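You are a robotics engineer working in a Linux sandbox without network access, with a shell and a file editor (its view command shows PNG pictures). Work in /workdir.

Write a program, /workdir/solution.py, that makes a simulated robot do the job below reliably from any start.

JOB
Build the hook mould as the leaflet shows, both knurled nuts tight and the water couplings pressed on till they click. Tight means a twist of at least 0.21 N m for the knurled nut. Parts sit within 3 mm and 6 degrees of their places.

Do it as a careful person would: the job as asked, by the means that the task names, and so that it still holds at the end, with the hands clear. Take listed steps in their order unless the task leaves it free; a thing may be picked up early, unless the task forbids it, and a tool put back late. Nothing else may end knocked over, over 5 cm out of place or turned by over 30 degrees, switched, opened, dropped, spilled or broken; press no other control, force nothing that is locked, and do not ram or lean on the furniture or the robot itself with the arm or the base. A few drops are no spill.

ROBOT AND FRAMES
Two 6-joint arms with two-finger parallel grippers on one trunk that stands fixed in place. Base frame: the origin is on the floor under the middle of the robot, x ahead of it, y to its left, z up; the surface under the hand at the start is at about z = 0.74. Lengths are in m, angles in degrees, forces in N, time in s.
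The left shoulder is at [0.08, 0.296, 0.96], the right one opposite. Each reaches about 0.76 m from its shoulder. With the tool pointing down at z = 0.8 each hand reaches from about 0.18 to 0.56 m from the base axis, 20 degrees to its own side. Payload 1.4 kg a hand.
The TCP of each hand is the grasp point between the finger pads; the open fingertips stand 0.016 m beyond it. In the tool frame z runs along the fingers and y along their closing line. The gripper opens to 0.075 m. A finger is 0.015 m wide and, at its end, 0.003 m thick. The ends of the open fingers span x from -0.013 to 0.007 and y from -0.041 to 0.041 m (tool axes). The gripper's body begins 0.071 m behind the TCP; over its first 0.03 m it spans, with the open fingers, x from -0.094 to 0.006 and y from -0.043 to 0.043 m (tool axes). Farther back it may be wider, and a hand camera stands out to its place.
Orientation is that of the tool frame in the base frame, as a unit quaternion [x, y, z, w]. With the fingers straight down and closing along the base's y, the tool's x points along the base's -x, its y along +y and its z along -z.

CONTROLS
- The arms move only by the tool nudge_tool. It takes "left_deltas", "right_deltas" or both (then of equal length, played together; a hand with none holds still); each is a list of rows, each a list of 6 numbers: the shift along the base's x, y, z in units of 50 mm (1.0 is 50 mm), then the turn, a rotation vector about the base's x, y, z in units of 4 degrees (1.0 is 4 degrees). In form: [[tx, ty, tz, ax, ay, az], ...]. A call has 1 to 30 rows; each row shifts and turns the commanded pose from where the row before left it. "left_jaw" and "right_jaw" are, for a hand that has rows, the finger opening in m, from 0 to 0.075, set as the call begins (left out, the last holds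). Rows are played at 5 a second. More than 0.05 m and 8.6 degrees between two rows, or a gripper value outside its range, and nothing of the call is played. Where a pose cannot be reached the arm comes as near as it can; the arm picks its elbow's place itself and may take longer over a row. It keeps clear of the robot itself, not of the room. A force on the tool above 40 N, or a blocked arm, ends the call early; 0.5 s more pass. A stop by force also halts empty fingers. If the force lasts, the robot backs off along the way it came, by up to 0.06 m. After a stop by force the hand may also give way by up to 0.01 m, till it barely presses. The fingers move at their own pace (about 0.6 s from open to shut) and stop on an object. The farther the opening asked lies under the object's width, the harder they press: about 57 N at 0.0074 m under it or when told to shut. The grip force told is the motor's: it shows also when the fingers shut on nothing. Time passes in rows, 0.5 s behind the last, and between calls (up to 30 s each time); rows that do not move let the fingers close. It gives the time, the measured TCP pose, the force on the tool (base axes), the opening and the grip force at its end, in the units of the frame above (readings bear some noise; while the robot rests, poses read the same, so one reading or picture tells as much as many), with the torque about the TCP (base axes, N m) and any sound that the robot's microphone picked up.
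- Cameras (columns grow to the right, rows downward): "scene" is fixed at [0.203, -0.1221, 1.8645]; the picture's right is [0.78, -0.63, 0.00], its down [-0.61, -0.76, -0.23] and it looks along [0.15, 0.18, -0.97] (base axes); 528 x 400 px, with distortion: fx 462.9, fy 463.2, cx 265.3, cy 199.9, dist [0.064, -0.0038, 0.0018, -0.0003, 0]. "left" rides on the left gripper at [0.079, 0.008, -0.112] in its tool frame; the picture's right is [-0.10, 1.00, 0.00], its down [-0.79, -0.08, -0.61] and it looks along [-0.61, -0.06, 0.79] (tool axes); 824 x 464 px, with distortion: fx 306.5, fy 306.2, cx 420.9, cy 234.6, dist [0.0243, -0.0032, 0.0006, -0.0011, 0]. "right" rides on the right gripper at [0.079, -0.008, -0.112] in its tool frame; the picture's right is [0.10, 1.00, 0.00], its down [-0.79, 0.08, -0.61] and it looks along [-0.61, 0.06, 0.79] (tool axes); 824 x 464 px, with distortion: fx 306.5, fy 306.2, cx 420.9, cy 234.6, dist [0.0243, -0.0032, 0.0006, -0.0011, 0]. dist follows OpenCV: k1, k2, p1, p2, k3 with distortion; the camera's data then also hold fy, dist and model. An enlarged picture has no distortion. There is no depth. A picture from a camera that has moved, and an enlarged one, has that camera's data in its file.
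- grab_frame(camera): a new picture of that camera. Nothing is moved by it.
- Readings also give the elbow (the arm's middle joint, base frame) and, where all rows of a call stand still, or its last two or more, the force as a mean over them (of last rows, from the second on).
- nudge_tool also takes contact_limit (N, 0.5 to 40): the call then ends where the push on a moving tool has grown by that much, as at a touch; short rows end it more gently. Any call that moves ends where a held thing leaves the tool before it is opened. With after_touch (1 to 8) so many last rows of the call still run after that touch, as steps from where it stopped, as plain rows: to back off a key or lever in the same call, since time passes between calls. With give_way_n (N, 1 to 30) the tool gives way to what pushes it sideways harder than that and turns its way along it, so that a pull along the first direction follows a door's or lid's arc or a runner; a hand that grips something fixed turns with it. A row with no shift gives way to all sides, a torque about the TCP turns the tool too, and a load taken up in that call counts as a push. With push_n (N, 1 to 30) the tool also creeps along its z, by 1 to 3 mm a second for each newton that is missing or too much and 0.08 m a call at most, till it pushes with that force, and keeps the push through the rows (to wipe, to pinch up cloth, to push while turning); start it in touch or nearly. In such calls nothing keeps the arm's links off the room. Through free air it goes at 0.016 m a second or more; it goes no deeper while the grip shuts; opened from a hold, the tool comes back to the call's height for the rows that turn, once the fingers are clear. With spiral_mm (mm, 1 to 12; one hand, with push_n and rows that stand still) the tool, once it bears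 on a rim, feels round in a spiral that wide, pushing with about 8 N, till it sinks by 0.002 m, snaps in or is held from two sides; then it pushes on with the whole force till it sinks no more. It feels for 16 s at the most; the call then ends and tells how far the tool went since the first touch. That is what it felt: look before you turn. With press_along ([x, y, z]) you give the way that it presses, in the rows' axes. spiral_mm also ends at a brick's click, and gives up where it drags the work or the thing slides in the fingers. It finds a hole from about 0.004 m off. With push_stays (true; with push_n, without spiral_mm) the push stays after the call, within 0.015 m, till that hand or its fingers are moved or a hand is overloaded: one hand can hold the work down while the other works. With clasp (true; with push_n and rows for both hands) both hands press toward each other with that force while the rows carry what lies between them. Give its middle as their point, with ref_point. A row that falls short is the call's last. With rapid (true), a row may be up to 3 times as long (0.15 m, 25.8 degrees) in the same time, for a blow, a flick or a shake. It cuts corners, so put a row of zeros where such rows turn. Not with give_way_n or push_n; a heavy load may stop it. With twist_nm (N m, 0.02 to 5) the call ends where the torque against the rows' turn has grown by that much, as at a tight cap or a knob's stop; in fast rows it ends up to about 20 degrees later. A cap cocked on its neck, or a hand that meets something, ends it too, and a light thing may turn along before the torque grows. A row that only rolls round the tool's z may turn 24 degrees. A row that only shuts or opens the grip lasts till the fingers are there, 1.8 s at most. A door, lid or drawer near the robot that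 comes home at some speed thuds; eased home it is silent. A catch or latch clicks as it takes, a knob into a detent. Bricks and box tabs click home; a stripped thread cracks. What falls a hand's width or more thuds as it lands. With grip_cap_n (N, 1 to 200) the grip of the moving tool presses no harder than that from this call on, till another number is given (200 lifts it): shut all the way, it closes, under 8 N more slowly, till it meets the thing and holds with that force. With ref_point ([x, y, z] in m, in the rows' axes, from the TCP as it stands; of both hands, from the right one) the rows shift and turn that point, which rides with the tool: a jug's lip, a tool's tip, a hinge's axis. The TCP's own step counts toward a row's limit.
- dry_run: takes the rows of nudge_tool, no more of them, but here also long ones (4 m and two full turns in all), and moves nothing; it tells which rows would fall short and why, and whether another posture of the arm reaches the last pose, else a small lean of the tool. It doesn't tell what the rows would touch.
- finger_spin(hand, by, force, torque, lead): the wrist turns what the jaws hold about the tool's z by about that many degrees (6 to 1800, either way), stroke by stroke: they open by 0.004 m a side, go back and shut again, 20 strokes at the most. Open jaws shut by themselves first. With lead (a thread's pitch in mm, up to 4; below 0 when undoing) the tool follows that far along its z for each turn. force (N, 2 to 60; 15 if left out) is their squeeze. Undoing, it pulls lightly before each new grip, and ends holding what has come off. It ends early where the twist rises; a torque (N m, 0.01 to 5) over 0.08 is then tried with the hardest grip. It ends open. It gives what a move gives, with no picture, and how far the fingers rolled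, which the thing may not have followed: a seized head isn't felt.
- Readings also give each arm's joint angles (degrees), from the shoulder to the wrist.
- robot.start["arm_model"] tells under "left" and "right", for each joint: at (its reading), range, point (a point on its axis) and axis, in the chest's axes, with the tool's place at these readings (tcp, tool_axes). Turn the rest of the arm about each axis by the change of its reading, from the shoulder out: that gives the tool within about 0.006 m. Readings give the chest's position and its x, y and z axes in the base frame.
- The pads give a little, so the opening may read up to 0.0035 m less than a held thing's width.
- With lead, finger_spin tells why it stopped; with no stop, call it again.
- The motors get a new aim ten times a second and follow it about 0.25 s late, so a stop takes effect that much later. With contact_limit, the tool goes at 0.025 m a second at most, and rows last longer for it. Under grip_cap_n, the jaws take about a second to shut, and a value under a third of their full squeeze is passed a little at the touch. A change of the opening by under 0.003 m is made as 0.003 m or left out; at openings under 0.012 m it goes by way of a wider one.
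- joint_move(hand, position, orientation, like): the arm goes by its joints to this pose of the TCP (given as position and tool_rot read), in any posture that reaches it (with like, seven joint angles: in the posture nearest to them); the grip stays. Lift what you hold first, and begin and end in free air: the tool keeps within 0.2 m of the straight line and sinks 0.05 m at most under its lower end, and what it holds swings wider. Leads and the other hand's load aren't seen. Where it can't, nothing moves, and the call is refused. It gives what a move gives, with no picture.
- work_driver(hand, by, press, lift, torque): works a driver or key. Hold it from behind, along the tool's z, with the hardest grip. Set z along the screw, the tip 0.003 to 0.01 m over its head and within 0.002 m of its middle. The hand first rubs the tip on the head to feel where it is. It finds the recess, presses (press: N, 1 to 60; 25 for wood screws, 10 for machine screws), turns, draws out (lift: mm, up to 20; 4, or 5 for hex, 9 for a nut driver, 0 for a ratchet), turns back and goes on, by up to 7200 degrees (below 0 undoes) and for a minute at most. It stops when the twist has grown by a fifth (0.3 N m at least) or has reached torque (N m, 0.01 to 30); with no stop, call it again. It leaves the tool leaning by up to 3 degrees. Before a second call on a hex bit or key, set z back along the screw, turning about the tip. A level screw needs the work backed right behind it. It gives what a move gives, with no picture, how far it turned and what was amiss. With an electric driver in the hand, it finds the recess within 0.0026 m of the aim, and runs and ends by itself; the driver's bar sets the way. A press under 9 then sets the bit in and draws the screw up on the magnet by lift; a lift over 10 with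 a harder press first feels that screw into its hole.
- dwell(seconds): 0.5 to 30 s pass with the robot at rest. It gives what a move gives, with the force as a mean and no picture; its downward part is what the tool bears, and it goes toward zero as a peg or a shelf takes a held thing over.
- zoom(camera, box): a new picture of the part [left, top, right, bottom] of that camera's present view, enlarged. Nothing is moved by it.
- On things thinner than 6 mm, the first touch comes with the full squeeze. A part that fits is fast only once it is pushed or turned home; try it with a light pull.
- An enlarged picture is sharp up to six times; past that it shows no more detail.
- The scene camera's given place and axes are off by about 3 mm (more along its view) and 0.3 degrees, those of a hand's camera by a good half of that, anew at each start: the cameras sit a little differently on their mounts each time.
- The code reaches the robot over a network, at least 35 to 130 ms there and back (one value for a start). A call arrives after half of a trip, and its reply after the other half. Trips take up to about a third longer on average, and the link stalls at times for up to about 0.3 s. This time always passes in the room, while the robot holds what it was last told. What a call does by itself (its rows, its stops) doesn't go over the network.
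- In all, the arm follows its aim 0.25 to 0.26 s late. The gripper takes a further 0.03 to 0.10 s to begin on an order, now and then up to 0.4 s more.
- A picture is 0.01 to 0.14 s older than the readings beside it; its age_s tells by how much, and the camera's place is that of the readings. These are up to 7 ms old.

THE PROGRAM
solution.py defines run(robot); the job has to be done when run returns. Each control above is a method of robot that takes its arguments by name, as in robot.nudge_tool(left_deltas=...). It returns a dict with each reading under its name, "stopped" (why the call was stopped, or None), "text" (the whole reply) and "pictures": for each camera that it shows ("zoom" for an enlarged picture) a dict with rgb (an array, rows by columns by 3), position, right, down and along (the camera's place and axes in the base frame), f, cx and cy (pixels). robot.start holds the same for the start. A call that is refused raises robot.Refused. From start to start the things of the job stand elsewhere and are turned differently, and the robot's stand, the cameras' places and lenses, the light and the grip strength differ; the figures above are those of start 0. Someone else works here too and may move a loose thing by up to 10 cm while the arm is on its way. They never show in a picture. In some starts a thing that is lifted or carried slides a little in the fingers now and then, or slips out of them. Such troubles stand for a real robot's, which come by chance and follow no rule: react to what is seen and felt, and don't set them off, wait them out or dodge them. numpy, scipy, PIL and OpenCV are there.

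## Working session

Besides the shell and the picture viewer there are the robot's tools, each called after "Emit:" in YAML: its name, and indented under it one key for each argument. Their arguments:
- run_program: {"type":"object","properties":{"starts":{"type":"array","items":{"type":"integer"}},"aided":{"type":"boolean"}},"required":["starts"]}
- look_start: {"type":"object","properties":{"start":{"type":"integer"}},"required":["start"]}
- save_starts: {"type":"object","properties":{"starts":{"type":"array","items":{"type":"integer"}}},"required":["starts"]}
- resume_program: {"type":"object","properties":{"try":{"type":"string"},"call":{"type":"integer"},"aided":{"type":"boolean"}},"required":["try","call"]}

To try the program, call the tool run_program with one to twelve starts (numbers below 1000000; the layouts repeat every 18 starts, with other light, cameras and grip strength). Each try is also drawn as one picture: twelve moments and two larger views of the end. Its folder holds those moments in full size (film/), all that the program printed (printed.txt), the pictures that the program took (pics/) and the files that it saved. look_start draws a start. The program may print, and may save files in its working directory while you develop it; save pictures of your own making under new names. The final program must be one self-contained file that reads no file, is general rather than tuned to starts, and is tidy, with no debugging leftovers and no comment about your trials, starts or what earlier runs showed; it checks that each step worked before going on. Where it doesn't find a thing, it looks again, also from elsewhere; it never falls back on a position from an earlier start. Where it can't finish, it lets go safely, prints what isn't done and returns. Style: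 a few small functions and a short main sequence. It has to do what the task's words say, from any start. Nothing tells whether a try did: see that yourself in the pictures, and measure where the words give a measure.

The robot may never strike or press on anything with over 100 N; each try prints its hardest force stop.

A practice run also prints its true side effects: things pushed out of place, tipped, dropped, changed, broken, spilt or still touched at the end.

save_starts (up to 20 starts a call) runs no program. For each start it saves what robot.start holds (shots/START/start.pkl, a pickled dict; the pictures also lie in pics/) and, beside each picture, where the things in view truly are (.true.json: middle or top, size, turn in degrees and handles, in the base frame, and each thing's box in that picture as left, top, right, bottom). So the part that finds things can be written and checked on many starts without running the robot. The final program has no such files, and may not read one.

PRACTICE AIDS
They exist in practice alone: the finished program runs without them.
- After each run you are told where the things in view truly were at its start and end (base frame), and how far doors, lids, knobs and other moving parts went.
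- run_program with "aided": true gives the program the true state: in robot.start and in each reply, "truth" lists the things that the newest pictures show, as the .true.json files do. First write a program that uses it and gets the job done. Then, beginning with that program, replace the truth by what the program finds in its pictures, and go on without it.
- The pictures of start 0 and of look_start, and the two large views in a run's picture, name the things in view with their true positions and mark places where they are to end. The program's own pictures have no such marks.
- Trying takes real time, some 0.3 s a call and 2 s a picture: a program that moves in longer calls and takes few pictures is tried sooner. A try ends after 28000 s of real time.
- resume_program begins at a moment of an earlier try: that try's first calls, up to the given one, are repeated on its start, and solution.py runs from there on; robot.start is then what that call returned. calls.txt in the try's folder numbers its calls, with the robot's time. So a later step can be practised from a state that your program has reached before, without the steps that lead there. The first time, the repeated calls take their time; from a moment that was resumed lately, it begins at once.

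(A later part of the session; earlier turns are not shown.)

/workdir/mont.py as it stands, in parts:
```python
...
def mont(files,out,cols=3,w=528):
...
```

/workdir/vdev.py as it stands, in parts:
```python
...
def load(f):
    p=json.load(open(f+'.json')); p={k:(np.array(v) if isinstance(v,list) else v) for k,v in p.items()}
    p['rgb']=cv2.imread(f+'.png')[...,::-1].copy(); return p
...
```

View /workdir/tmp/z.png

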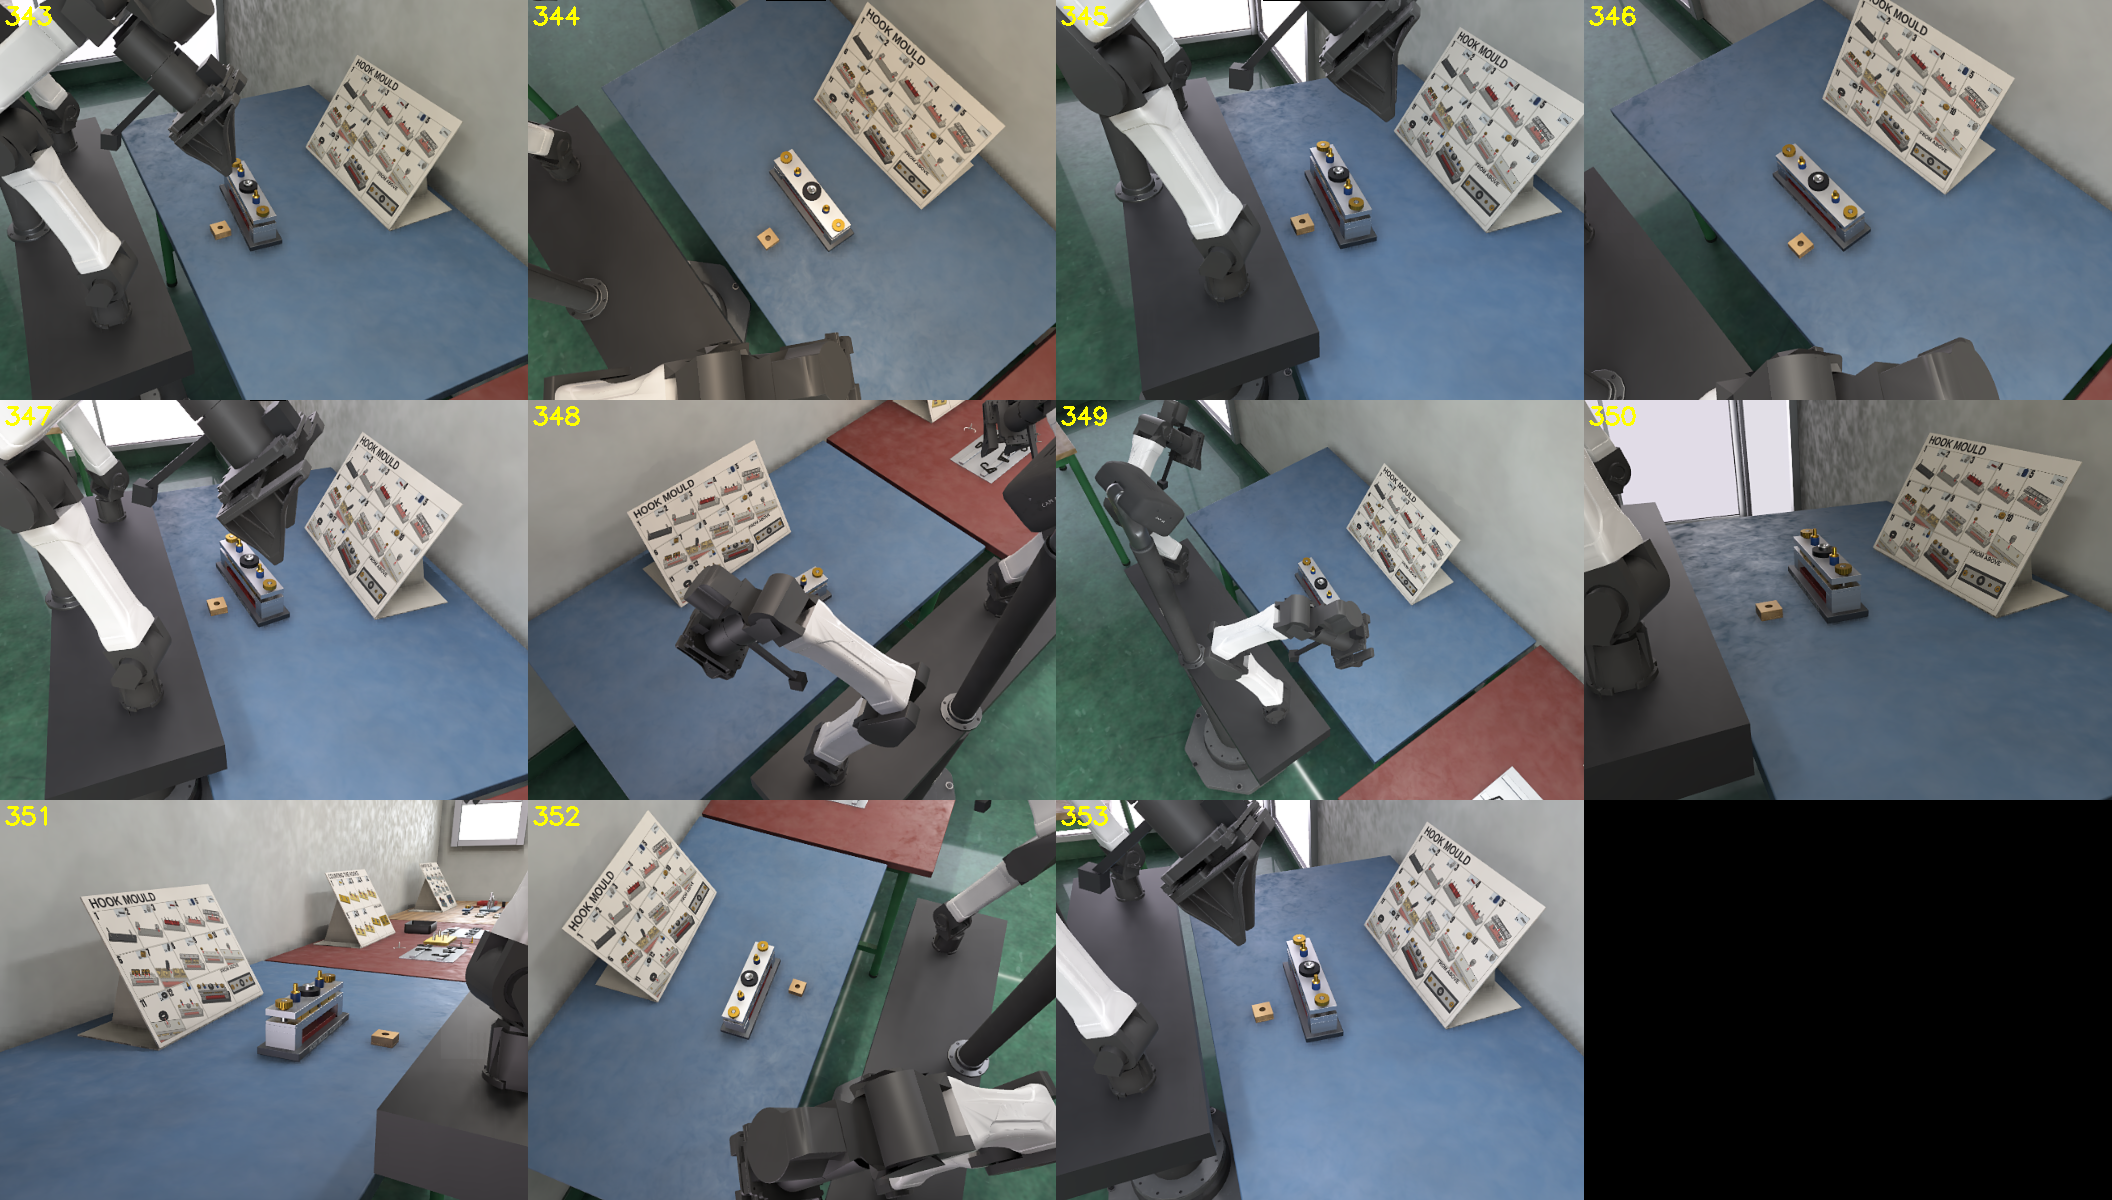

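View /workdir/tmp/z2.png

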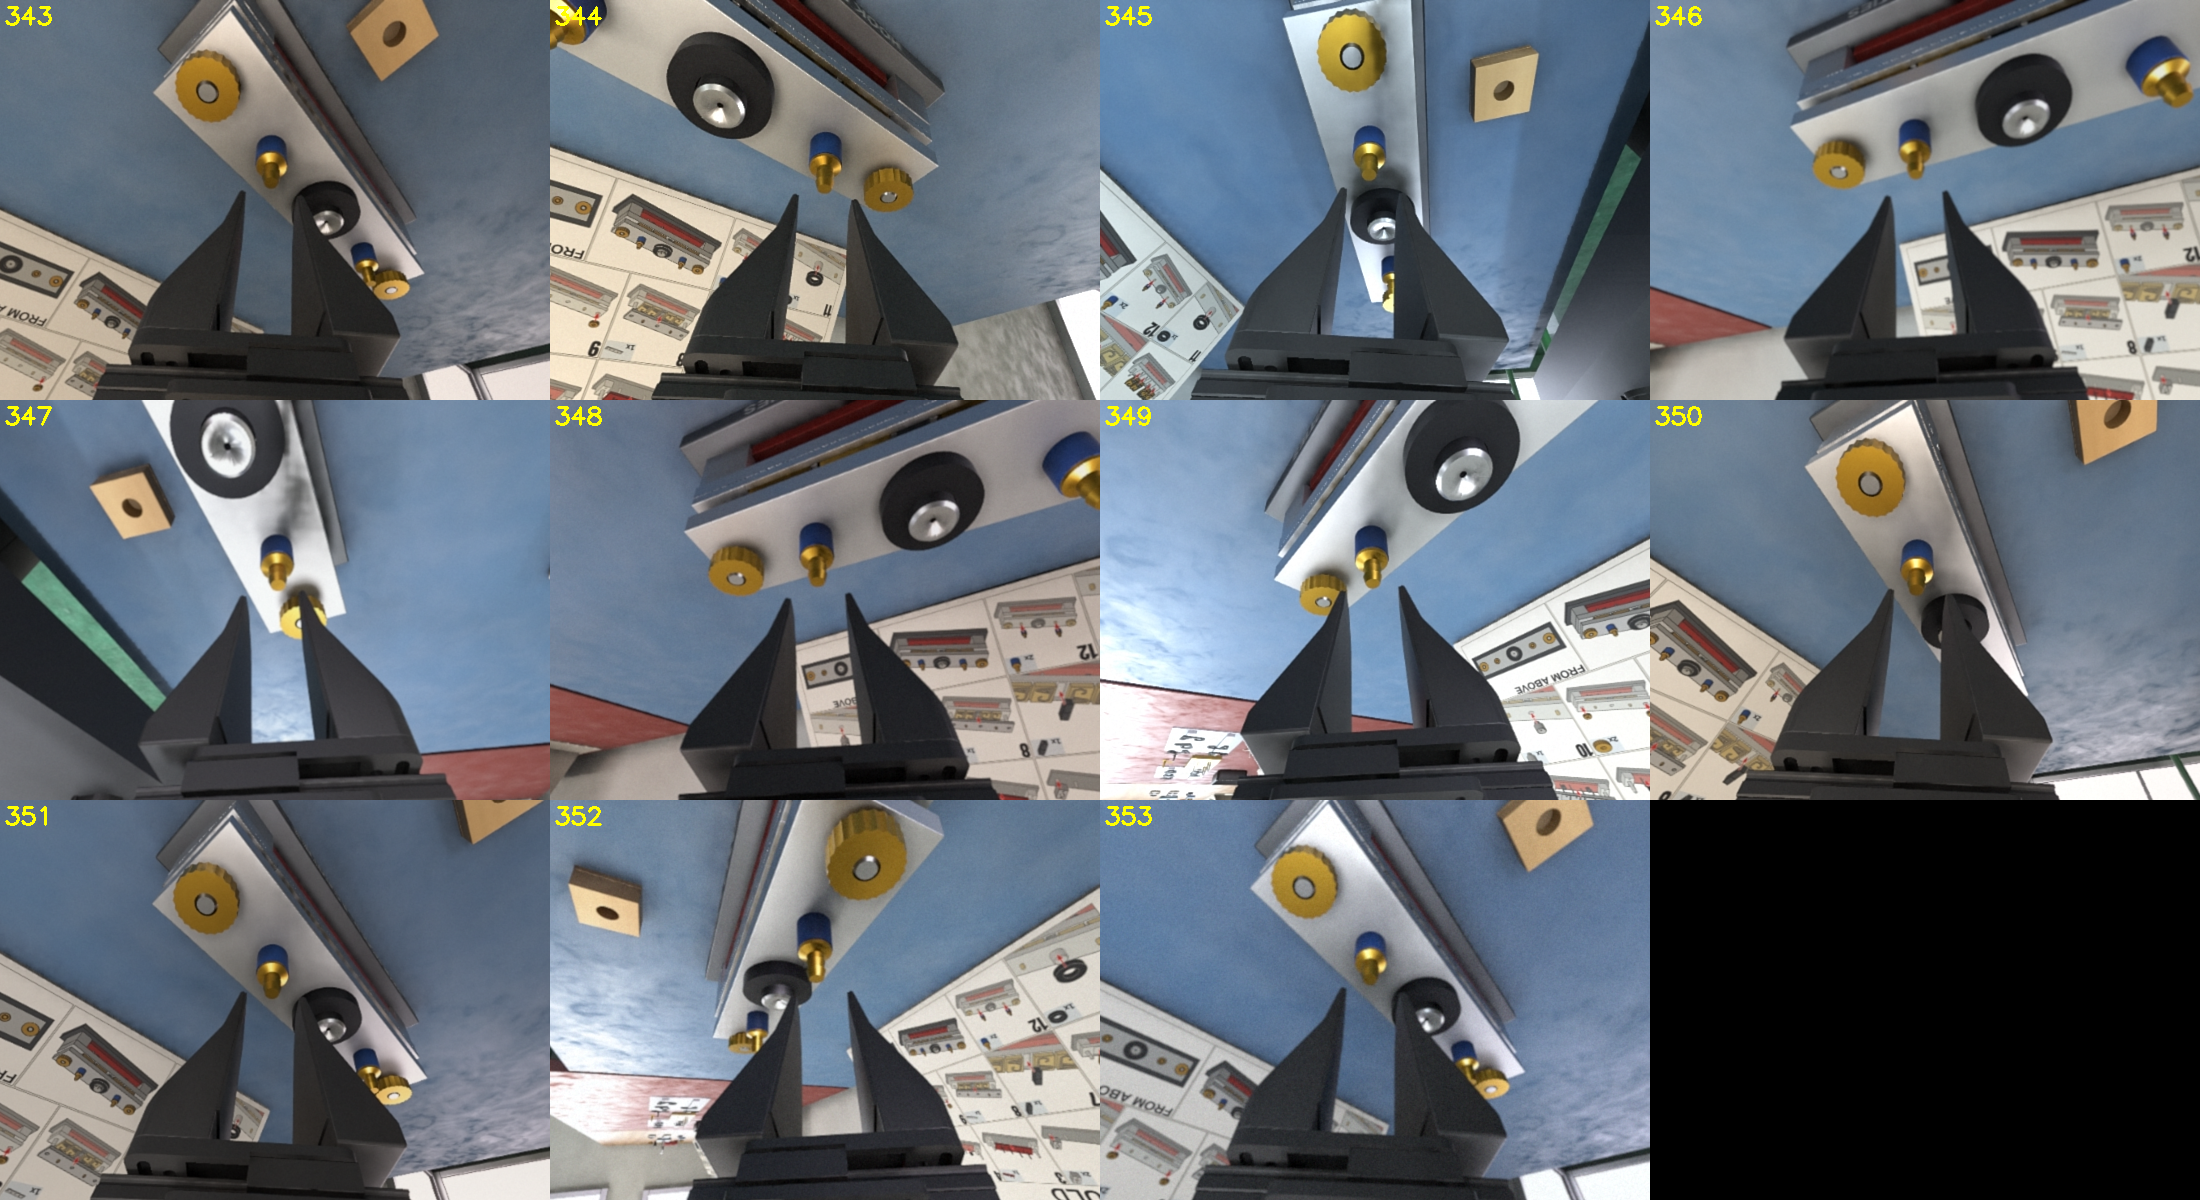

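```bash
cd /workdir && grep -v "nudge_tool$\|grab_frame$" runs/055_start345/calls.txt | head; ls runs/055_start345/film; awk 'NR>1{d=$2-p; if(NR<330) printf "%s:%s%s ", $1, substr($4,1,1), (d>3?"("int(d)")":"")} {p=$2}' runs/055_start345/calls.txt | fold -w 200 | head -20; ls runs/055_start345/pics/*.png | wc -l; cat mont.py | head -20
```

```text
00_0s.png
01_56s.png
02_108s.png
03_195s.png
04_318s.png
05_495s.png
06_720s.png
07_888s.png
08_1101s.png
09_1439s.png
10_1772s.png
11_2073s.png
2:n 3:n 4:g 5:n 6:g 7:n 8:g 9:n 10:g 11:n 12:g 13:n 14:g 15:n 16:n(8) 17:g 18:n 19:g 20:n 21:g 22:n 23:g 24:n 25:g 26:n 27:g 28:n 29:n(7) 30:g 31:n 32:g 33:n 34:n 35:g 36:n 37:n 38:n(4) 39:g 40:n 41:g
 42:n 43:g 44:n 45:n 46:n 47:n 48:n 49:n 50:n 51:n 52:n 53:n 54:n 55:n 56:n 57:n 58:n 59:n(6) 60:g 61:n 62:n 63:n 64:n 65:n 66:n 67:n 68:n 69:g 70:n(4) 71:n(4) 72:g 73:n 74:n 75:g 76:n 77:n 78:n 79:n 
80:g 81:n 82:n 83:g 84:n 85:g 86:n 87:g 88:n 89:n 90:n 91:n 92:n 93:n 94:n 95:n 96:n 97:n 98:n 99:n 100:n 101:n 102:n 103:n(4) 104:n(4) 105:n(4) 106:n 107:n 108:n 109:n 110:g 111:n(4) 112:n(4) 113:g 1
14:n 115:n 116:n 117:g 118:n 119:n 120:n 121:n 122:n 123:n 124:g 125:n 126:n 127:n(4) 128:g 129:n 130:g 131:n 132:g 133:n 134:n 135:n 136:n 137:n 138:n 139:n 140:n 141:n 142:n 143:n 144:n 145:n 146:n(
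4) 147:n(4) 148:n(4) 149:n 150:n 151:n 152:n 153:g 154:n(6) 155:n(5) 156:g 157:n 158:n 159:g 160:n 161:n 162:g 163:n 164:n 165:n 166:n 167:n(4) 168:g 169:n 170:g 171:n 172:n 173:n 174:g 175:n 176:n 17
7:n 178:n 179:n 180:n 181:n 182:n(4) 183:n(4) 184:n(4) 185:n 186:n 187:n 188:n 189:n(3) 190:g 191:n(8) 192:g 193:n 194:g 195:n 196:n 197:n 198:n 199:n 200:n 201:g 202:n 203:n 204:g 205:n 206:g 207:n 2
08:n 209:g 210:n 211:n 212:n 213:n 214:n 215:n(4) 216:n(4) 217:n(4) 218:n 219:n 220:n 221:n 222:g 223:n(6) 224:g 225:n 226:g 227:n 228:n 229:g 230:n 231:n(5) 232:g 233:n 234:n 235:n 236:n 237:n 238:n 
239:n 240:n 241:g 242:n(6) 243:n(6) 244:g 245:n 246:g 247:n 248:n 249:g 250:n 251:n 252:n(5) 253:g 254:n 255:g 256:n 257:g 258:n 259:n 260:n 261:n 262:n 263:n(4) 264:n(4) 265:n(4) 266:n 267:n 268:n 26
9:n 270:g 271:n(3) 272:g 273:n 274:g 275:n 276:n 277:g 278:n 279:n 280:n 281:n(3) 282:g 283:n 284:n 285:g 286:n 287:n 288:n 289:g 290:n 291:n 292:g 293:n 294:n 295:n 296:n 297:n 298:n 299:n(4) 300:n 3
01:n 302:n 303:n 304:n 305:n 306:n(4) 307:n(4) 308:n(4) 309:n(4) 310:n(4) 311:n(4) 312:n(6) 313:n 314:n(4) 315:n(4) 316:n(4) 317:n 318:n 319:n 320:n 321:n(6) 322:n(4) 323:g 324:n(7) 325:n(4) 326:g 327
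:n 328:g 329:n 223
import cv2,numpy as np,sys
def mont(files,out,cols=3,w=528):
    ims=[]
    for f in files:
        im=cv2.imread(f) if isinstance(f,str) else f
        if im.shape[1]!=w: im=cv2.resize(im,(w,int(round(im.shape[0]*w/im.shape[1]))),interpolation=cv2.INTER_AREA)
        if isinstance(f,str): cv2.putText(im,f.split('/')[-1][:-4],(3,12),0,0.4,(0,255,255),1)
        ims.append(im)
    h=max(i.shape[0] for i in ims)
    ims=[np.pad(i,((0,h-i.shape[0]),(0,0),(0,0))) for i in ims]
    while len(ims)%cols: ims.append(np.zeros_like(ims[0]))
    cv2.imwrite(out,np.vstack([np.hstack(ims[i:i+cols]) for i in range(0,len(ims),cols)]))
if __name__=='__main__':
    mont(sys.argv[4:],sys.argv[1],int(sys.argv[2]),int(sys.argv[3]))
```

View /workdir/runs/055_start345/film.png

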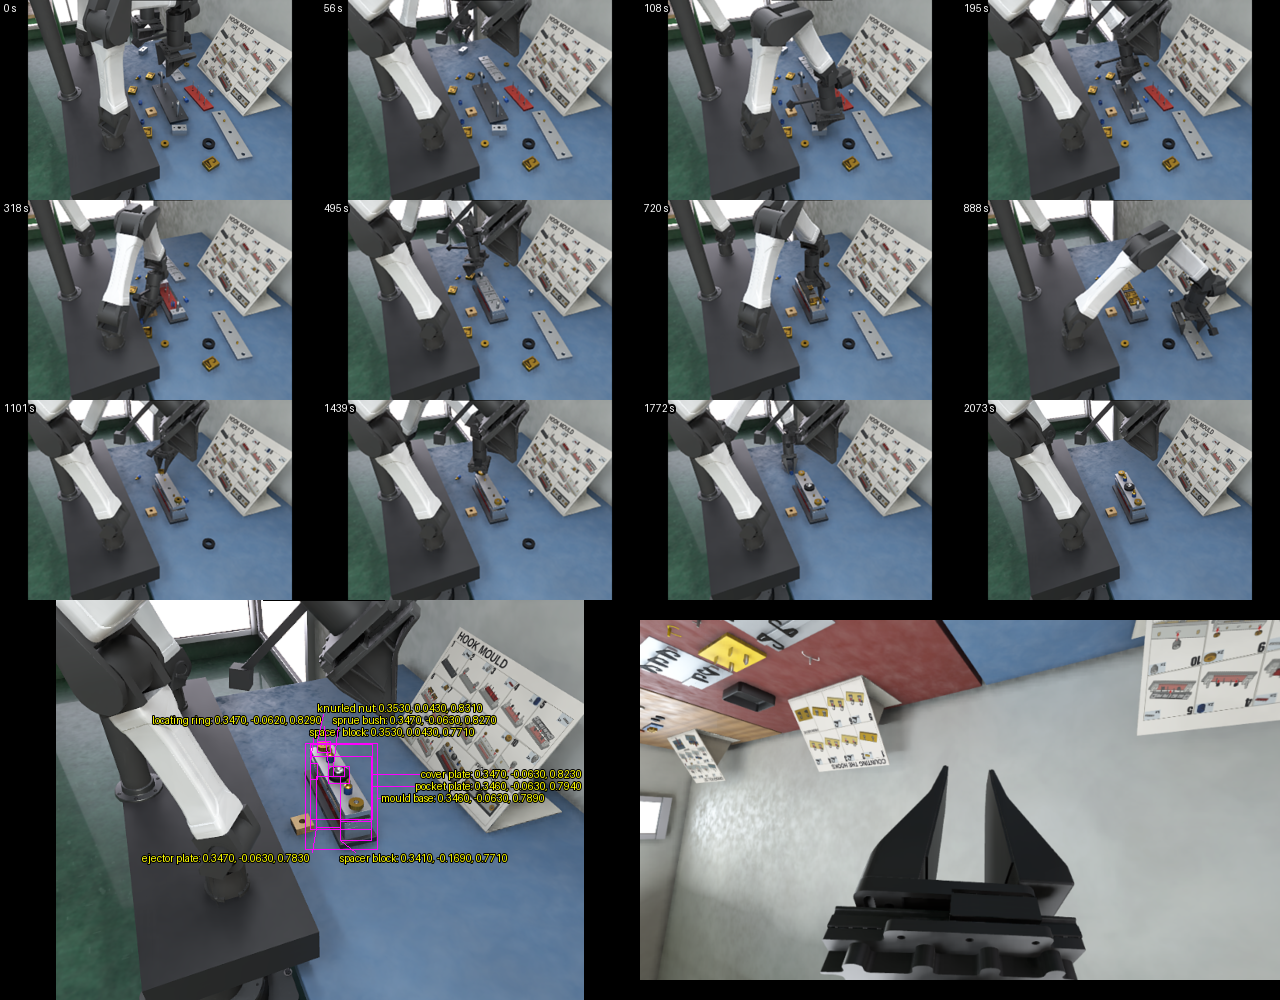

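```bash
cd /workdir && sed -n 26,46p runs/055_start345/calls.txt | tr '\n' ';'; echo; ls runs/055_start345/pics/*.png | head -22 | xargs -n1 basename | tr '\n' ' '; python - <<'E'
import glob,os,json
from mont import mont
F=sorted(glob.glob('runs/055_start345/pics/*.png'),key=lambda f:int(os.path.basename(f).split('_')[0]))
F=[f for f in F if 26<=int(os.path.basename(f).split('_')[0])<=75]
mont(F[:12],'tmp/z.png',4,480)
for f in F[:12]:
    j=json.load(open(f[:-4]+'.json'));print(os.path.basename(f),j['position'],j['along'])
E
```

```text
26 45.1 s nudge_tool;27 45.3 s grab_frame;28 48.3 s nudge_tool;29 56.0 s nudge_tool;30 56.2 s grab_frame;31 57.8 s nudge_tool;32 57.9 s grab_frame;33 59.0 s nudge_tool;34 60.6 s nudge_tool;35 60.7 s grab_frame;36 61.8 s nudge_tool;37 62.6 s nudge_tool;38 66.8 s nudge_tool;39 66.9 s grab_frame;40 67.9 s nudge_tool;41 68.0 s grab_frame;42 69.0 s nudge_tool;43 69.1 s grab_frame;44 70.2 s nudge_tool;45 71.0 s nudge_tool;46 71.8 s nudge_tool;
000_left.png 000_right.png 000_scene.png 005_left.png 008_left.png 010_left.png 012_left.png 015_left.png 017_left.png 022_right.png 024_right.png 026_right.png 029_right.png 031_right.png 034_right.png 038_left.png 040_left.png 043_left.png 048_left.png 051_left.png 053_left.png 073_left.png 026_right.png [0.2996, -0.3993, 1.0931] [0.6048, 0.0532, -0.7947]
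029_right.png [0.4363, -0.5002, 1.0922] [-0.0542, 0.6072, -0.7927]
031_right.png [0.4381, -0.298, 1.0913] [-0.061, 0.6182, -0.7837]
034_right.png [0.2823, -0.1183, 1.0912] [0.6077, 0.0572, -0.792]
038_left.png [0.2995, 0.348, 0.9193] [0.607, 0.4636, -0.6454]
040_left.png [0.2996, 0.3463, 0.8813] [0.6003, 0.469, -0.6479]
043_left.png [0.2989, 0.346, 0.8612] [0.6021, 0.4711, -0.6446]
048_left.png [0.2508, 0.0473, 0.979] [0.7653, -0.0896, -0.6374]
051_left.png [0.2522, 0.0455, 0.9723] [0.7629, -0.0842, -0.6409]
053_left.png [0.2515, 0.0463, 0.9621] [0.7611, -0.0826, -0.6434]
073_left.png [0.2998, 0.3489, 0.8908] [0.6087, 0.4706, -0.6388]
```

View /workdir/tmp/z.png

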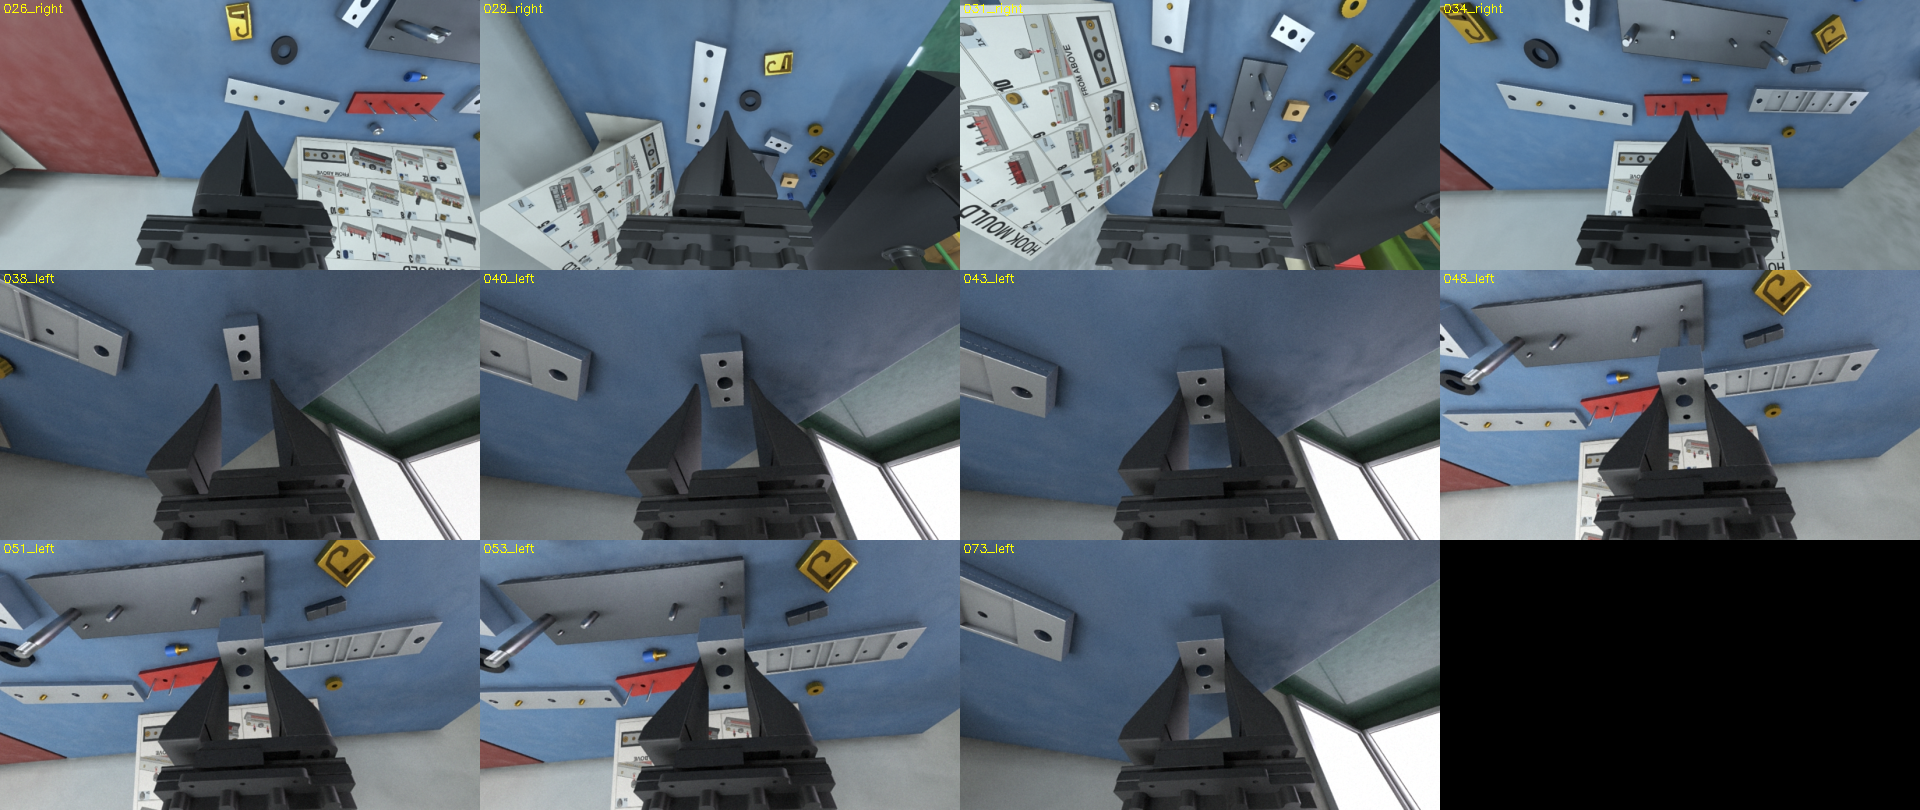

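```bash
cd /workdir; sed -n 43,60p runs/055_start345/calls.txt | cut -d' ' -f1,2 | tr '\n' ';'; cat > solution.py <<'E'
def run(robot):
    s = robot.start
    print(s["text"][:900])
E
```

```text
43 69.1;44 70.2;45 71.0;46 71.8;47 72.6;48 73.5;49 74.3;50 75.2;51 76.0;52 76.8;53 77.7;54 78.5;55 79.3;56 80.4;57 81.4;58 82.2;59 88.4;60 88.5;
```

Emit:
resume_program:
  try: "055_start345"
  call: 56

```text
start 345: the program ran to its end; ended at 80 s after 0 calls; force stops 1, the hardest at 40 N; side effects: mould spacer0 is still touched; picture: runs/056_start345/film.png
truly, at the start (base frame, m): mould base middle [0.346, -0.063, 0.789], turned -93.0 degrees; spacer block middle [0.378, 0.405, 0.755], turned -50.0 degrees; return spring middle [0.226, -0.025, 0.75], turned -40.0 degrees; spacer block middle [0.316, -0.241, 0.755], turned -109.0 degrees; return spring middle [0.198, -0.141, 0.75], turned -174.0 degrees; ejector plate middle [0.484, -0.079, 0.767], turned -86.0 degrees; pocket plate middle [0.461, 0.182, 0.748], turned -90.0 degrees; cavity insert middle [0.219, 0.074, 0.748], turned 150.0 degrees; cavity insert middle [0.335, 0.155, 0.748], turned 140.0 degrees; cavity insert middle [0.198, -0.204, 0.748], turned 162.0 degrees; cavity insert middle [0.355, -0.415, 0.748], turned -79.0 degrees; runner bar middle [0.39, 0.145, 0.748], turned -170.0 degrees; cover plate middle [0.496, -0.317, 0.751], turned -99.0 degrees; sprue bush middle [0.548, -0.083, 0.755], turned 26.0 degrees; locating ring middle [0.394, -0.334, 0.745], turned -133.0 degrees; knurled nut middle [0.554, 0.189, 0.747], turned 167.0 degrees
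truly, at the end (base frame, m): mould base middle [0.346, -0.063, 0.789], turned -93.0 degrees; spacer block middle [0.353, 0.043, 0.771], turned -94.0 degrees; return spring middle [0.226, -0.025, 0.75], turned -40.0 degrees; spacer block middle [0.316, -0.241, 0.755], turned -109.0 degrees; return spring middle [0.198, -0.141, 0.75], turned -174.0 degrees; ejector plate middle [0.484, -0.079, 0.767], turned -86.0 degrees; pocket plate middle [0.461, 0.182, 0.748], turned -90.0 degrees; cavity insert middle [0.219, 0.074, 0.748], turned 150.0 degrees; cavity insert middle [0.335, 0.155, 0.748], turned 140.0 degrees; cavity insert middle [0.198, -0.204, 0.748], turned 162.0 degrees; cavity insert middle [0.355, -0.415, 0.748], turned -79.0 degrees; runner bar middle [0.39, 0.145, 0.748], turned -170.0 degrees; cover plate middle [0.496, -0.317, 0.751], turned -99.0 degrees; sprue bush middle [0.548, -0.083, 0.755], turned 26.0 degrees; locating ring middle [0.394, -0.334, 0.745], turned -133.0 degrees; knurled nut middle [0.554, 0.189, 0.747], turned 167.0 degrees
time_s: 80.4
left_position: [0.3509, 0.034, 0.7857]
left_tool_rot: [0.014, 0.994, -0.006, 0.107]
left_ft_force: [0.6, 0.1, 0.8]
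left_moment: [0.0, 0.0, 0.02]
left_finger_gap: 0.0294
left_gripper_force: 50.4
left_joint angles: [41.6, 36.7, 0.0, 101.1, 32.4, 97.5, 39.4]
left_elbow: [0.193, 0.1818, 1.172]
right_position: [0.2494, -0.4101, 1.1861]
right_tool_rot: [0.247, 0.906, -0.093, 0.331]
right_ft_force: [-0.2, 0.5, -0.3]
right_moment: [-0.01, 0.0, -0.02]
right_finger_gap: 0.0
right_gripper_force: 39.1
right_joint angles: [-29.7, -19.7, 0.0, 74.8, 84.7, 90.8, 0.4]
right_elbow: [0.0002, -0.2659, 1.209]
left joints allow a turn about the tool's z of: [160.0, -80.0]
chest position: [0.0001, 0.0001, 0.9598]
chest axes: [[1.0, 0.0, 0.0], [0.0, 1.0, 0.0], [0.0, 0.0, 1.0]]
stops so far: 1, the hardest at 40 N
stopped in row 1 (left hand): the force on the tool passed its limit at 40 N (the read
```

```bash
cd /workdir && cp tmp/solution_v2.py solution.py && cmp solution.py runs/055_start344/solution.py && echo restored
```

```text
restored
```

Emit:
run_program:
  starts: [354,355,356,357,358,359,360]

```text
start 354: the program ran to its end; ended at 1750 s after 1130 calls; force stops 0; side effects: none; picture: runs/057_start354/film.png
truly, at the start (base frame, m): mould base middle [0.402, 0.081, 0.789], turned -90.0 degrees; spacer block middle [0.307, 0.241, 0.755], turned -37.0 degrees; return spring middle [0.395, 0.462, 0.75], turned 0.0 degrees; spacer block middle [0.27, -0.151, 0.755], turned 113.0 degrees; return spring middle [0.307, 0.102, 0.75], turned 101.0 degrees; ejector plate middle [0.554, 0.085, 0.767], turned 94.0 degrees; pocket plate middle [0.501, 0.312, 0.748], turned -90.0 degrees; cavity insert middle [0.258, -0.058, 0.748], turned -156.0 degrees; cavity insert middle [0.408, 0.409, 0.748], turned -178.0 degrees; cavity insert middle [0.382, -0.153, 0.748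], turned -180.0 degrees; cavity insert middle [0.34, -0.088, 0.748], turned -101.0 degrees; runner bar middle [0.268, 0.138, 0.748], turned 92.0 degrees; cover plate middle [0.541, -0.16, 0.751], turned -85.0 degrees; sprue bush middle [0.334, -0.29, 0.755], turned 87.0 degrees; locating ring middle [0.454, -0.27, 0.745], turned 163.0 degrees; knurled nut middle [0.593, 0.325, 0.747], turned 77.0 degrees
truly, at the end (base frame, m): mould base middle [0.402, 0.081, 0.789], turned -90.0 degrees; spacer block middle [0.402, 0.187, 0.771], turned -90.0 degrees; spacer block middle [0.401, -0.026, 0.771], turned -90.0 degrees; ejector plate middle [0.402, 0.081, 0.783], turned 90.0 degrees; pocket plate middle [0.402, 0.081, 0.794], turned 90.0 degrees; cover plate middle [0.402, 0.081, 0.823], turned -90.0 degrees; sprue bush middle [0.402, 0.081, 0.827], turned -179.0 degrees; locating ring middle [0.402, 0.081, 0.829], turned 137.0 degrees; knurled nut middle [0.402, 0.187, 0.831], turned -128.0 degrees; water coupling middle [0.401, 0.023, 0.841], turned -65.0 degrees; knurled nut middle [0.401, -0.025, 0.831], turned -58.0 degrees; water coupling middle [0.402, 0.139, 0.84], turned 51.0 degrees
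stopped in row 3 (right hand): the held thing left the tool; the commanded pose is now the measured one
the nut is not where it was
the coupling is not where it was
The mould is built.

start 355: the program ran to its end; ended at 2001 s after 1241 calls; force stops 0; side effects: none; picture: runs/057_start355/film.png
truly, at the start (base frame, m): mould base middle [0.459, 0.039, 0.789], turned -101.0 degrees; spacer block middle [0.371, 0.231, 0.755], turned 83.0 degrees; return spring middle [0.669, 0.505, 0.75], turned 133.0 degrees; spacer block middle [0.53, -0.182, 0.755], turned 49.0 degrees; return spring middle [0.667, -0.266, 0.75], turned 19.0 degrees; ejector plate middle [0.584, -0.008, 0.767], turned -86.0 degrees; pocket plate middle [0.604, 0.351, 0.748], turned -89.0 degrees; cavity insert middle [0.305, 0.071, 0.748], turned -52.0 degrees; cavity insert middle [0.495, 0.245, 0.748], turned -73.0 degrees; cavity insert middle [0.355, -0.077, 0.748], turned 8.0 degrees; cavity insert middle [0.398, -0.204, 0.748], turned -71.0 degrees; runner bar middle [0.535, 0.325, 0.748], turned 19.0 degrees; cover plate middle [0.546, -0.362, 0.751], turned 95.0 degrees; sprue bush middle [0.346, 0.133, 0.755], turned 166.0 degrees; locating ring middle [0.412, -0.35, 0.745], turned -173.0 degrees; knurled nut middle [0.335, 0.474, 0.747], turned 45.0 degrees
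truly, at the end (base frame, m): mould base middle [0.46, 0.039, 0.789], turned -101.0 degrees; spacer block middle [0.479, 0.144, 0.771], turned 80.0 degrees; spacer block middle [0.44, -0.065, 0.771], turned 80.0 degrees; ejector plate middle [0.459, 0.04, 0.783], turned -101.0 degrees; pocket plate middle [0.46, 0.039, 0.794], turned -100.0 degrees; cavity insert middle [0.472, 0.107, 0.804], turned 80.0 degrees; cavity insert middle [0.465, 0.068, 0.804], turned 80.0 degrees; runner bar middle [0.459, 0.039, 0.804], turned -100.0 degrees; cover plate middle [0.46, 0.039, 0.823], turned -101.0 degrees; sprue bush middle [0.46, 0.039, 0.827], turned 120.0 degrees; locating ring middle [0.459, 0.039, 0.829], turned 160.0 degrees; knurled nut middle [0.479, 0.144, 0.831], turned -126.0 degrees; water coupling middle [0.47, 0.096, 0.841], turned -145.0 degrees; knurled nut middle [0.44, -0.065, 0.831], turned 79.0 degrees; water coupling middle [0.449, -0.018, 0.84], turned -119.0 degrees
the ejector plate is not where it was
The mould is built.

start 356: the program ran to its end; ended at 1828 s after 1124 calls; force stops 0; side effects: none; picture: runs/057_start356/film.png
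truly, at the start (base frame, m): mould base middle [0.458, 0.02, 0.789], turned 77.0 degrees; spacer block middle [0.429, 0.413, 0.755], turned 56.0 degrees; return spring middle [0.397, 0.255, 0.75], turned -129.0 degrees; spacer block middle [0.296, -0.209, 0.755], turned -46.0 degrees; return spring middle [0.286, -0.137, 0.75], turned 59.0 degrees; ejector plate middle [0.592, 0.016, 0.767], turned 86.0 degrees; pocket plate middle [0.688, 0.34, 0.748], turned -12.0 degrees; cavity insert middle [0.384, 0.331, 0.748], turned 110.0 degrees; cavity insert middle [0.485, 0.211, 0.748], turned 25.0 degrees; cavity insert middle [0.325, 0.123, 0.748], turned -64.0 degrees; cavity insert middle [0.373, -0.167, 0.748], turned 85.0 degrees; runner bar middle [0.547, -0.172, 0.748], turned -173.0 degrees; cover plate middle [0.565, -0.356, 0.751], turned -99.0 degrees; sprue bush middle [0.363, -0.244, 0.755], turned 7.0 degrees; locating ring middle [0.438, -0.248, 0.745], turned 23.0 degrees; knurled nut middle [0.486, 0.484, 0.747], turned -20.0 degrees
truly, at the end (base frame, m): mould base middle [0.458, 0.02, 0.789], turned 77.0 degrees; spacer block middle [0.482, 0.124, 0.771], turned 77.0 degrees; spacer block middle [0.434, -0.083, 0.771], turned -103.0 degrees; return spring middle [0.446, -0.028, 0.776], turned 141.0 degrees; ejector plate middle [0.458, 0.021, 0.783], turned 77.0 degrees; pocket plate middle [0.458, 0.02, 0.794], turned -103.0 degrees; cavity insert middle [0.465, 0.048, 0.804], turned 77.0 degrees; cavity insert middle [0.452, -0.008, 0.804], turned -104.0 degrees; cavity insert middle [0.475, 0.088, 0.804], turned 77.0 degrees; cavity insert middle [0.442, -0.047, 0.804], turned -104.0 degrees; cover plate middle [0.458, 0.02, 0.823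], turned -103.0 degrees; sprue bush middle [0.458, 0.02, 0.827], turned 100.0 degrees; locating ring middle [0.458, 0.02, 0.829], turned 101.0 degrees; knurled nut middle [0.483, 0.124, 0.831], turned 93.0 degrees; water coupling middle [0.471, 0.077, 0.84], turned -58.0 degrees; knurled nut middle [0.434, -0.083, 0.831], turned 106.0 degrees
the coupling is not where it was
The mould is built.

start 357: the program ran to its end; ended at 1903 s after 1143 calls; force stops 1, the hardest at 40 N; side effects: none; picture: runs/057_start357/film.png
truly, at the start (base frame, m): mould base middle [0.383, -0.096, 0.789], turned -90.0 degrees; spacer block middle [0.274, 0.197, 0.755], turned -118.0 degrees; return spring middle [0.295, 0.302, 0.75], turned -166.0 degrees; spacer block middle [0.454, -0.449, 0.755], turned 25.0 degrees; return spring middle [0.374, -0.313, 0.75], turned 170.0 degrees; ejector plate middle [0.565, -0.113, 0.767], turned -94.0 degrees; pocket plate middle [0.533, 0.168, 0.748], turned -91.0 degrees; cavity insert middle [0.413, 0.26, 0.748], turned 42.0 degrees; cavity insert middle [0.256, 0.066, 0.748], turned 155.0 degrees; cavity insert middle [0.282, -0.052, 0.748], turned 23.0 degrees; cavity insert middle [0.233, -0.241, 0.748], turned 7.0 degrees; runner bar middle [0.369, 0.079, 0.748], turned -6.0 degrees; cover plate middle [0.553, -0.419, 0.751], turned -96.0 degrees; sprue bush middle [0.365, -0.448, 0.755], turned 95.0 degrees; locating ring middle [0.358, -0.378, 0.745], turned 96.0 degrees; knurled nut middle [0.627, 0.148, 0.747], turned -47.0 degrees
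truly, at the end (base frame, m): mould base middle [0.382, -0.096, 0.789], turned -90.0 degrees; spacer block middle [0.382, 0.01, 0.771], turned 89.0 degrees; spacer block middle [0.382, -0.202, 0.771], turned 90.0 degrees; ejector plate middle [0.382, -0.096, 0.783], turned -90.0 degrees; pocket plate middle [0.382, -0.096, 0.794], turned -90.0 degrees; cover plate middle [0.382, -0.096, 0.823], turned 90.0 degrees; sprue bush middle [0.382, -0.096, 0.827], turned 111.0 degrees; locating ring middle [0.382, -0.096, 0.829], turned 118.0 degrees; knurled nut middle [0.382, -0.202, 0.831], turned -135.0 degrees; water coupling middle [0.382, -0.038, 0.84], turned 64.0 degrees; knurled nut middle [0.383, 0.01, 0.831], turned 77.0 degrees; water coupling middle [0.382, -0.154, 0.84], turned 119.0 degrees
stopped in row 2 (left hand): the held thing left the tool; the commanded pose is now the measured one
the cover plate is not where it was
the fingers do not get round the coupling
The mould is built.

start 358: the program ran to its end; ended at 1872 s after 1200 calls; force stops 0; side effects: none; picture: runs/057_start358/film.png
truly, at the start (base frame, m): mould base middle [0.46, -0.01, 0.789], turned -90.0 degrees; spacer block middle [0.402, 0.222, 0.755], turned -98.0 degrees; return spring middle [0.502, 0.364, 0.75], turned 91.0 degrees; spacer block middle [0.281, 0.107, 0.755], turned -11.0 degrees; return spring middle [0.425, -0.351, 0.75], turned -89.0 degrees; ejector plate middle [0.584, 0.099, 0.767], turned 77.0 degrees; pocket plate middle [0.6, 0.263, 0.748], turned -175.0 degrees; cavity insert middle [0.373, 0.335, 0.748], turned -15.0 degrees; cavity insert middle [0.36, 0.05, 0.748], turned 176.0 degrees; cavity insert middle [0.372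, -0.174, 0.748], turned 25.0 degrees; cavity insert middle [0.589, -0.118, 0.748], turned -114.0 degrees; runner bar middle [0.296, -0.147, 0.748], turned -109.0 degrees; cover plate middle [0.552, -0.368, 0.751], turned -91.0 degrees; sprue bush middle [0.293, 0.017, 0.755], turned -85.0 degrees; locating ring middle [0.465, -0.442, 0.745], turned 41.0 degrees; knurled nut middle [0.458, 0.422, 0.747], turned -163.0 degrees
truly, at the end (base frame, m): mould base middle [0.46, -0.01, 0.789], turned -90.0 degrees; spacer block middle [0.46, -0.116, 0.771], turned 90.0 degrees; spacer block middle [0.46, 0.095, 0.771], turned 90.0 degrees; ejector plate middle [0.46, -0.01, 0.783], turned 90.0 degrees; pocket plate middle [0.46, -0.01, 0.794], turned 90.0 degrees; cavity insert middle [0.459, 0.059, 0.804], turned 90.0 degrees; cavity insert middle [0.46, 0.019, 0.804], turned 90.0 degrees; cavity insert middle [0.46, -0.04, 0.804], turned -90.0 degrees; cavity insert middle [0.46, -0.08, 0.804], turned -90.0 degrees; runner bar middle [0.46, -0.011, 0.804], turned -90.0 degrees; cover plate middle [0.46, -0.01, 0.823], turned 90.0 degrees; sprue bush middle [0.459, -0.01, 0.827], turned -170.0 degrees; locating ring middle [0.459, -0.01, 0.829], turned 1.0 degrees; knurled nut middle [0.46, 0.096, 0.831], turned 5.0 degrees; water coupling middle [0.46, -0.069, 0.841], turned 51.0 degrees; knurled nut middle [0.46, -0.116, 0.831], turned -166.0 degrees
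the spacer is not where it was
stopped in row 3 (right hand): the held thing left the tool; the commanded pose is now the measured one
The mould is built.

start 359: the program ran to its end; ended at 1834 s after 1137 calls; force stops 0; side effects: none; picture: runs/057_start359/film.png
truly, at the start (base frame, m): mould base middle [0.367, -0.079, 0.789], turned -89.0 degrees; spacer block middle [0.34, 0.193, 0.755], turned 28.0 degrees; return spring middle [0.309, 0.364, 0.75], turned -14.0 degrees; spacer block middle [0.337, -0.413, 0.755], turned 57.0 degrees; return spring middle [0.493, -0.226, 0.75], turned -97.0 degrees; ejector plate middle [0.466, -0.092, 0.767], turned -88.0 degrees; pocket plate middle [0.437, 0.195, 0.748], turned -100.0 degrees; cavity insert middle [0.528, 0.203, 0.748], turned 1.0 degrees; cavity insert middle [0.241, 0.117, 0.748], turned 86.0 degrees; cavity insert middle [0.188, -0.433, 0.748], turned 34.0 degrees; cavity insert middle [0.493, -0.272, 0.748], turned 93.0 degrees; runner bar middle [0.544, -0.141, 0.748], turned -171.0 degrees; cover plate middle [0.549, -0.359, 0.751], turned 10.0 degrees; sprue bush middle [0.263, -0.26, 0.755], turned 64.0 degrees; locating ring middle [0.215, -0.347, 0.745], turned -19.0 degrees; knurled nut middle [0.198, 0.257, 0.747], turned -110.0 degrees
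truly, at the end (base frame, m): mould base middle [0.367, -0.079, 0.789], turned -89.0 degrees; spacer block middle [0.365, 0.028, 0.771], turned 91.0 degrees; spacer block middle [0.369, -0.185, 0.771], turned 92.0 degrees; ejector plate middle [0.367, -0.079, 0.783], turned -89.0 degrees; pocket plate middle [0.367, -0.078, 0.794], turned -89.0 degrees; cover plate middle [0.367, -0.079, 0.823], turned 91.0 degrees; knurled nut middle [0.365, 0.027, 0.831], turned -65.0 degrees; water coupling middle [0.369, -0.137, 0.841], turned -39.0 degrees; knurled nut middle [0.369, -0.185, 0.831], turned -80.0 degrees
stopped in row 3 (left hand): the held thing left the tool; the commanded pose is now the measured one
stopped in row 8 (right hand): the held thing left the tool; the commanded pose is now the measured one
the ring is harder to reach than it seemed
The mould is built.

start 360: the program ran to its end; ended at 2028 s after 1284 calls; force stops 0; side effects: none; picture: runs/057_start360/film.png
truly, at the start (base frame, m): mould base middle [0.41, 0.09, 0.789], turned -90.0 degrees; spacer block middle [0.553, 0.272, 0.755], turned -82.0 degrees; return spring middle [0.323, 0.286, 0.75], turned 169.0 degrees; spacer block middle [0.257, -0.043, 0.755], turned -83.0 degrees; return spring middle [0.36, -0.1, 0.75], turned 154.0 degrees; ejector plate middle [0.536, 0.144, 0.767], turned 124.0 degrees; pocket plate middle [0.561, 0.487, 0.748], turned 45.0 degrees; cavity insert middle [0.255, 0.303, 0.748], turned 38.0 degrees; cavity insert middle [0.381, 0.305, 0.748], turned 118.0 degrees; cavity insert middle [0.423, -0.173, 0.748], turned -179.0 degrees; cavity insert middle [0.296, -0.221, 0.748], turned -155.0 degrees; runner bar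 middle [0.299, 0.178, 0.748], turned 143.0 degrees; cover plate middle [0.502, -0.187, 0.751], turned -91.0 degrees; sprue bush middle [0.239, 0.085, 0.755], turned 87.0 degrees; locating ring middle [0.375, -0.343, 0.745], turned -124.0 degrees; knurled nut middle [0.347, 0.475, 0.747], turned -21.0 degrees
truly, at the end (base frame, m): mould base middle [0.41, 0.09, 0.789], turned -90.0 degrees; spacer block middle [0.41, -0.016, 0.771], turned -90.0 degrees; spacer block middle [0.41, 0.196, 0.771], turned -90.0 degrees; ejector plate middle [0.41, 0.09, 0.783], turned 90.0 degrees; pocket plate middle [0.41, 0.09, 0.794], turned -90.0 degrees; cover plate middle [0.41, 0.09, 0.823], turned -90.0 degrees; sprue bush middle [0.41, 0.09, 0.827], turned 168.0 degrees; locating ring middle [0.409, 0.091, 0.829], turned -61.0 degrees; knurled nut middle [0.41, 0.196, 0.831], turned 3.0 degrees; water coupling middle [0.41, 0.032, 0.841], turned -32.0 degrees; knurled nut middle [0.41, -0.016, 0.831], turned -104.0 degrees; water coupling middle [0.41, 0.148, 0.84], turned 105.0 degrees
the spring is not where it was
the spring is not where it was
the runner bar is harder to reach than it seemed
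The mould is built.
```

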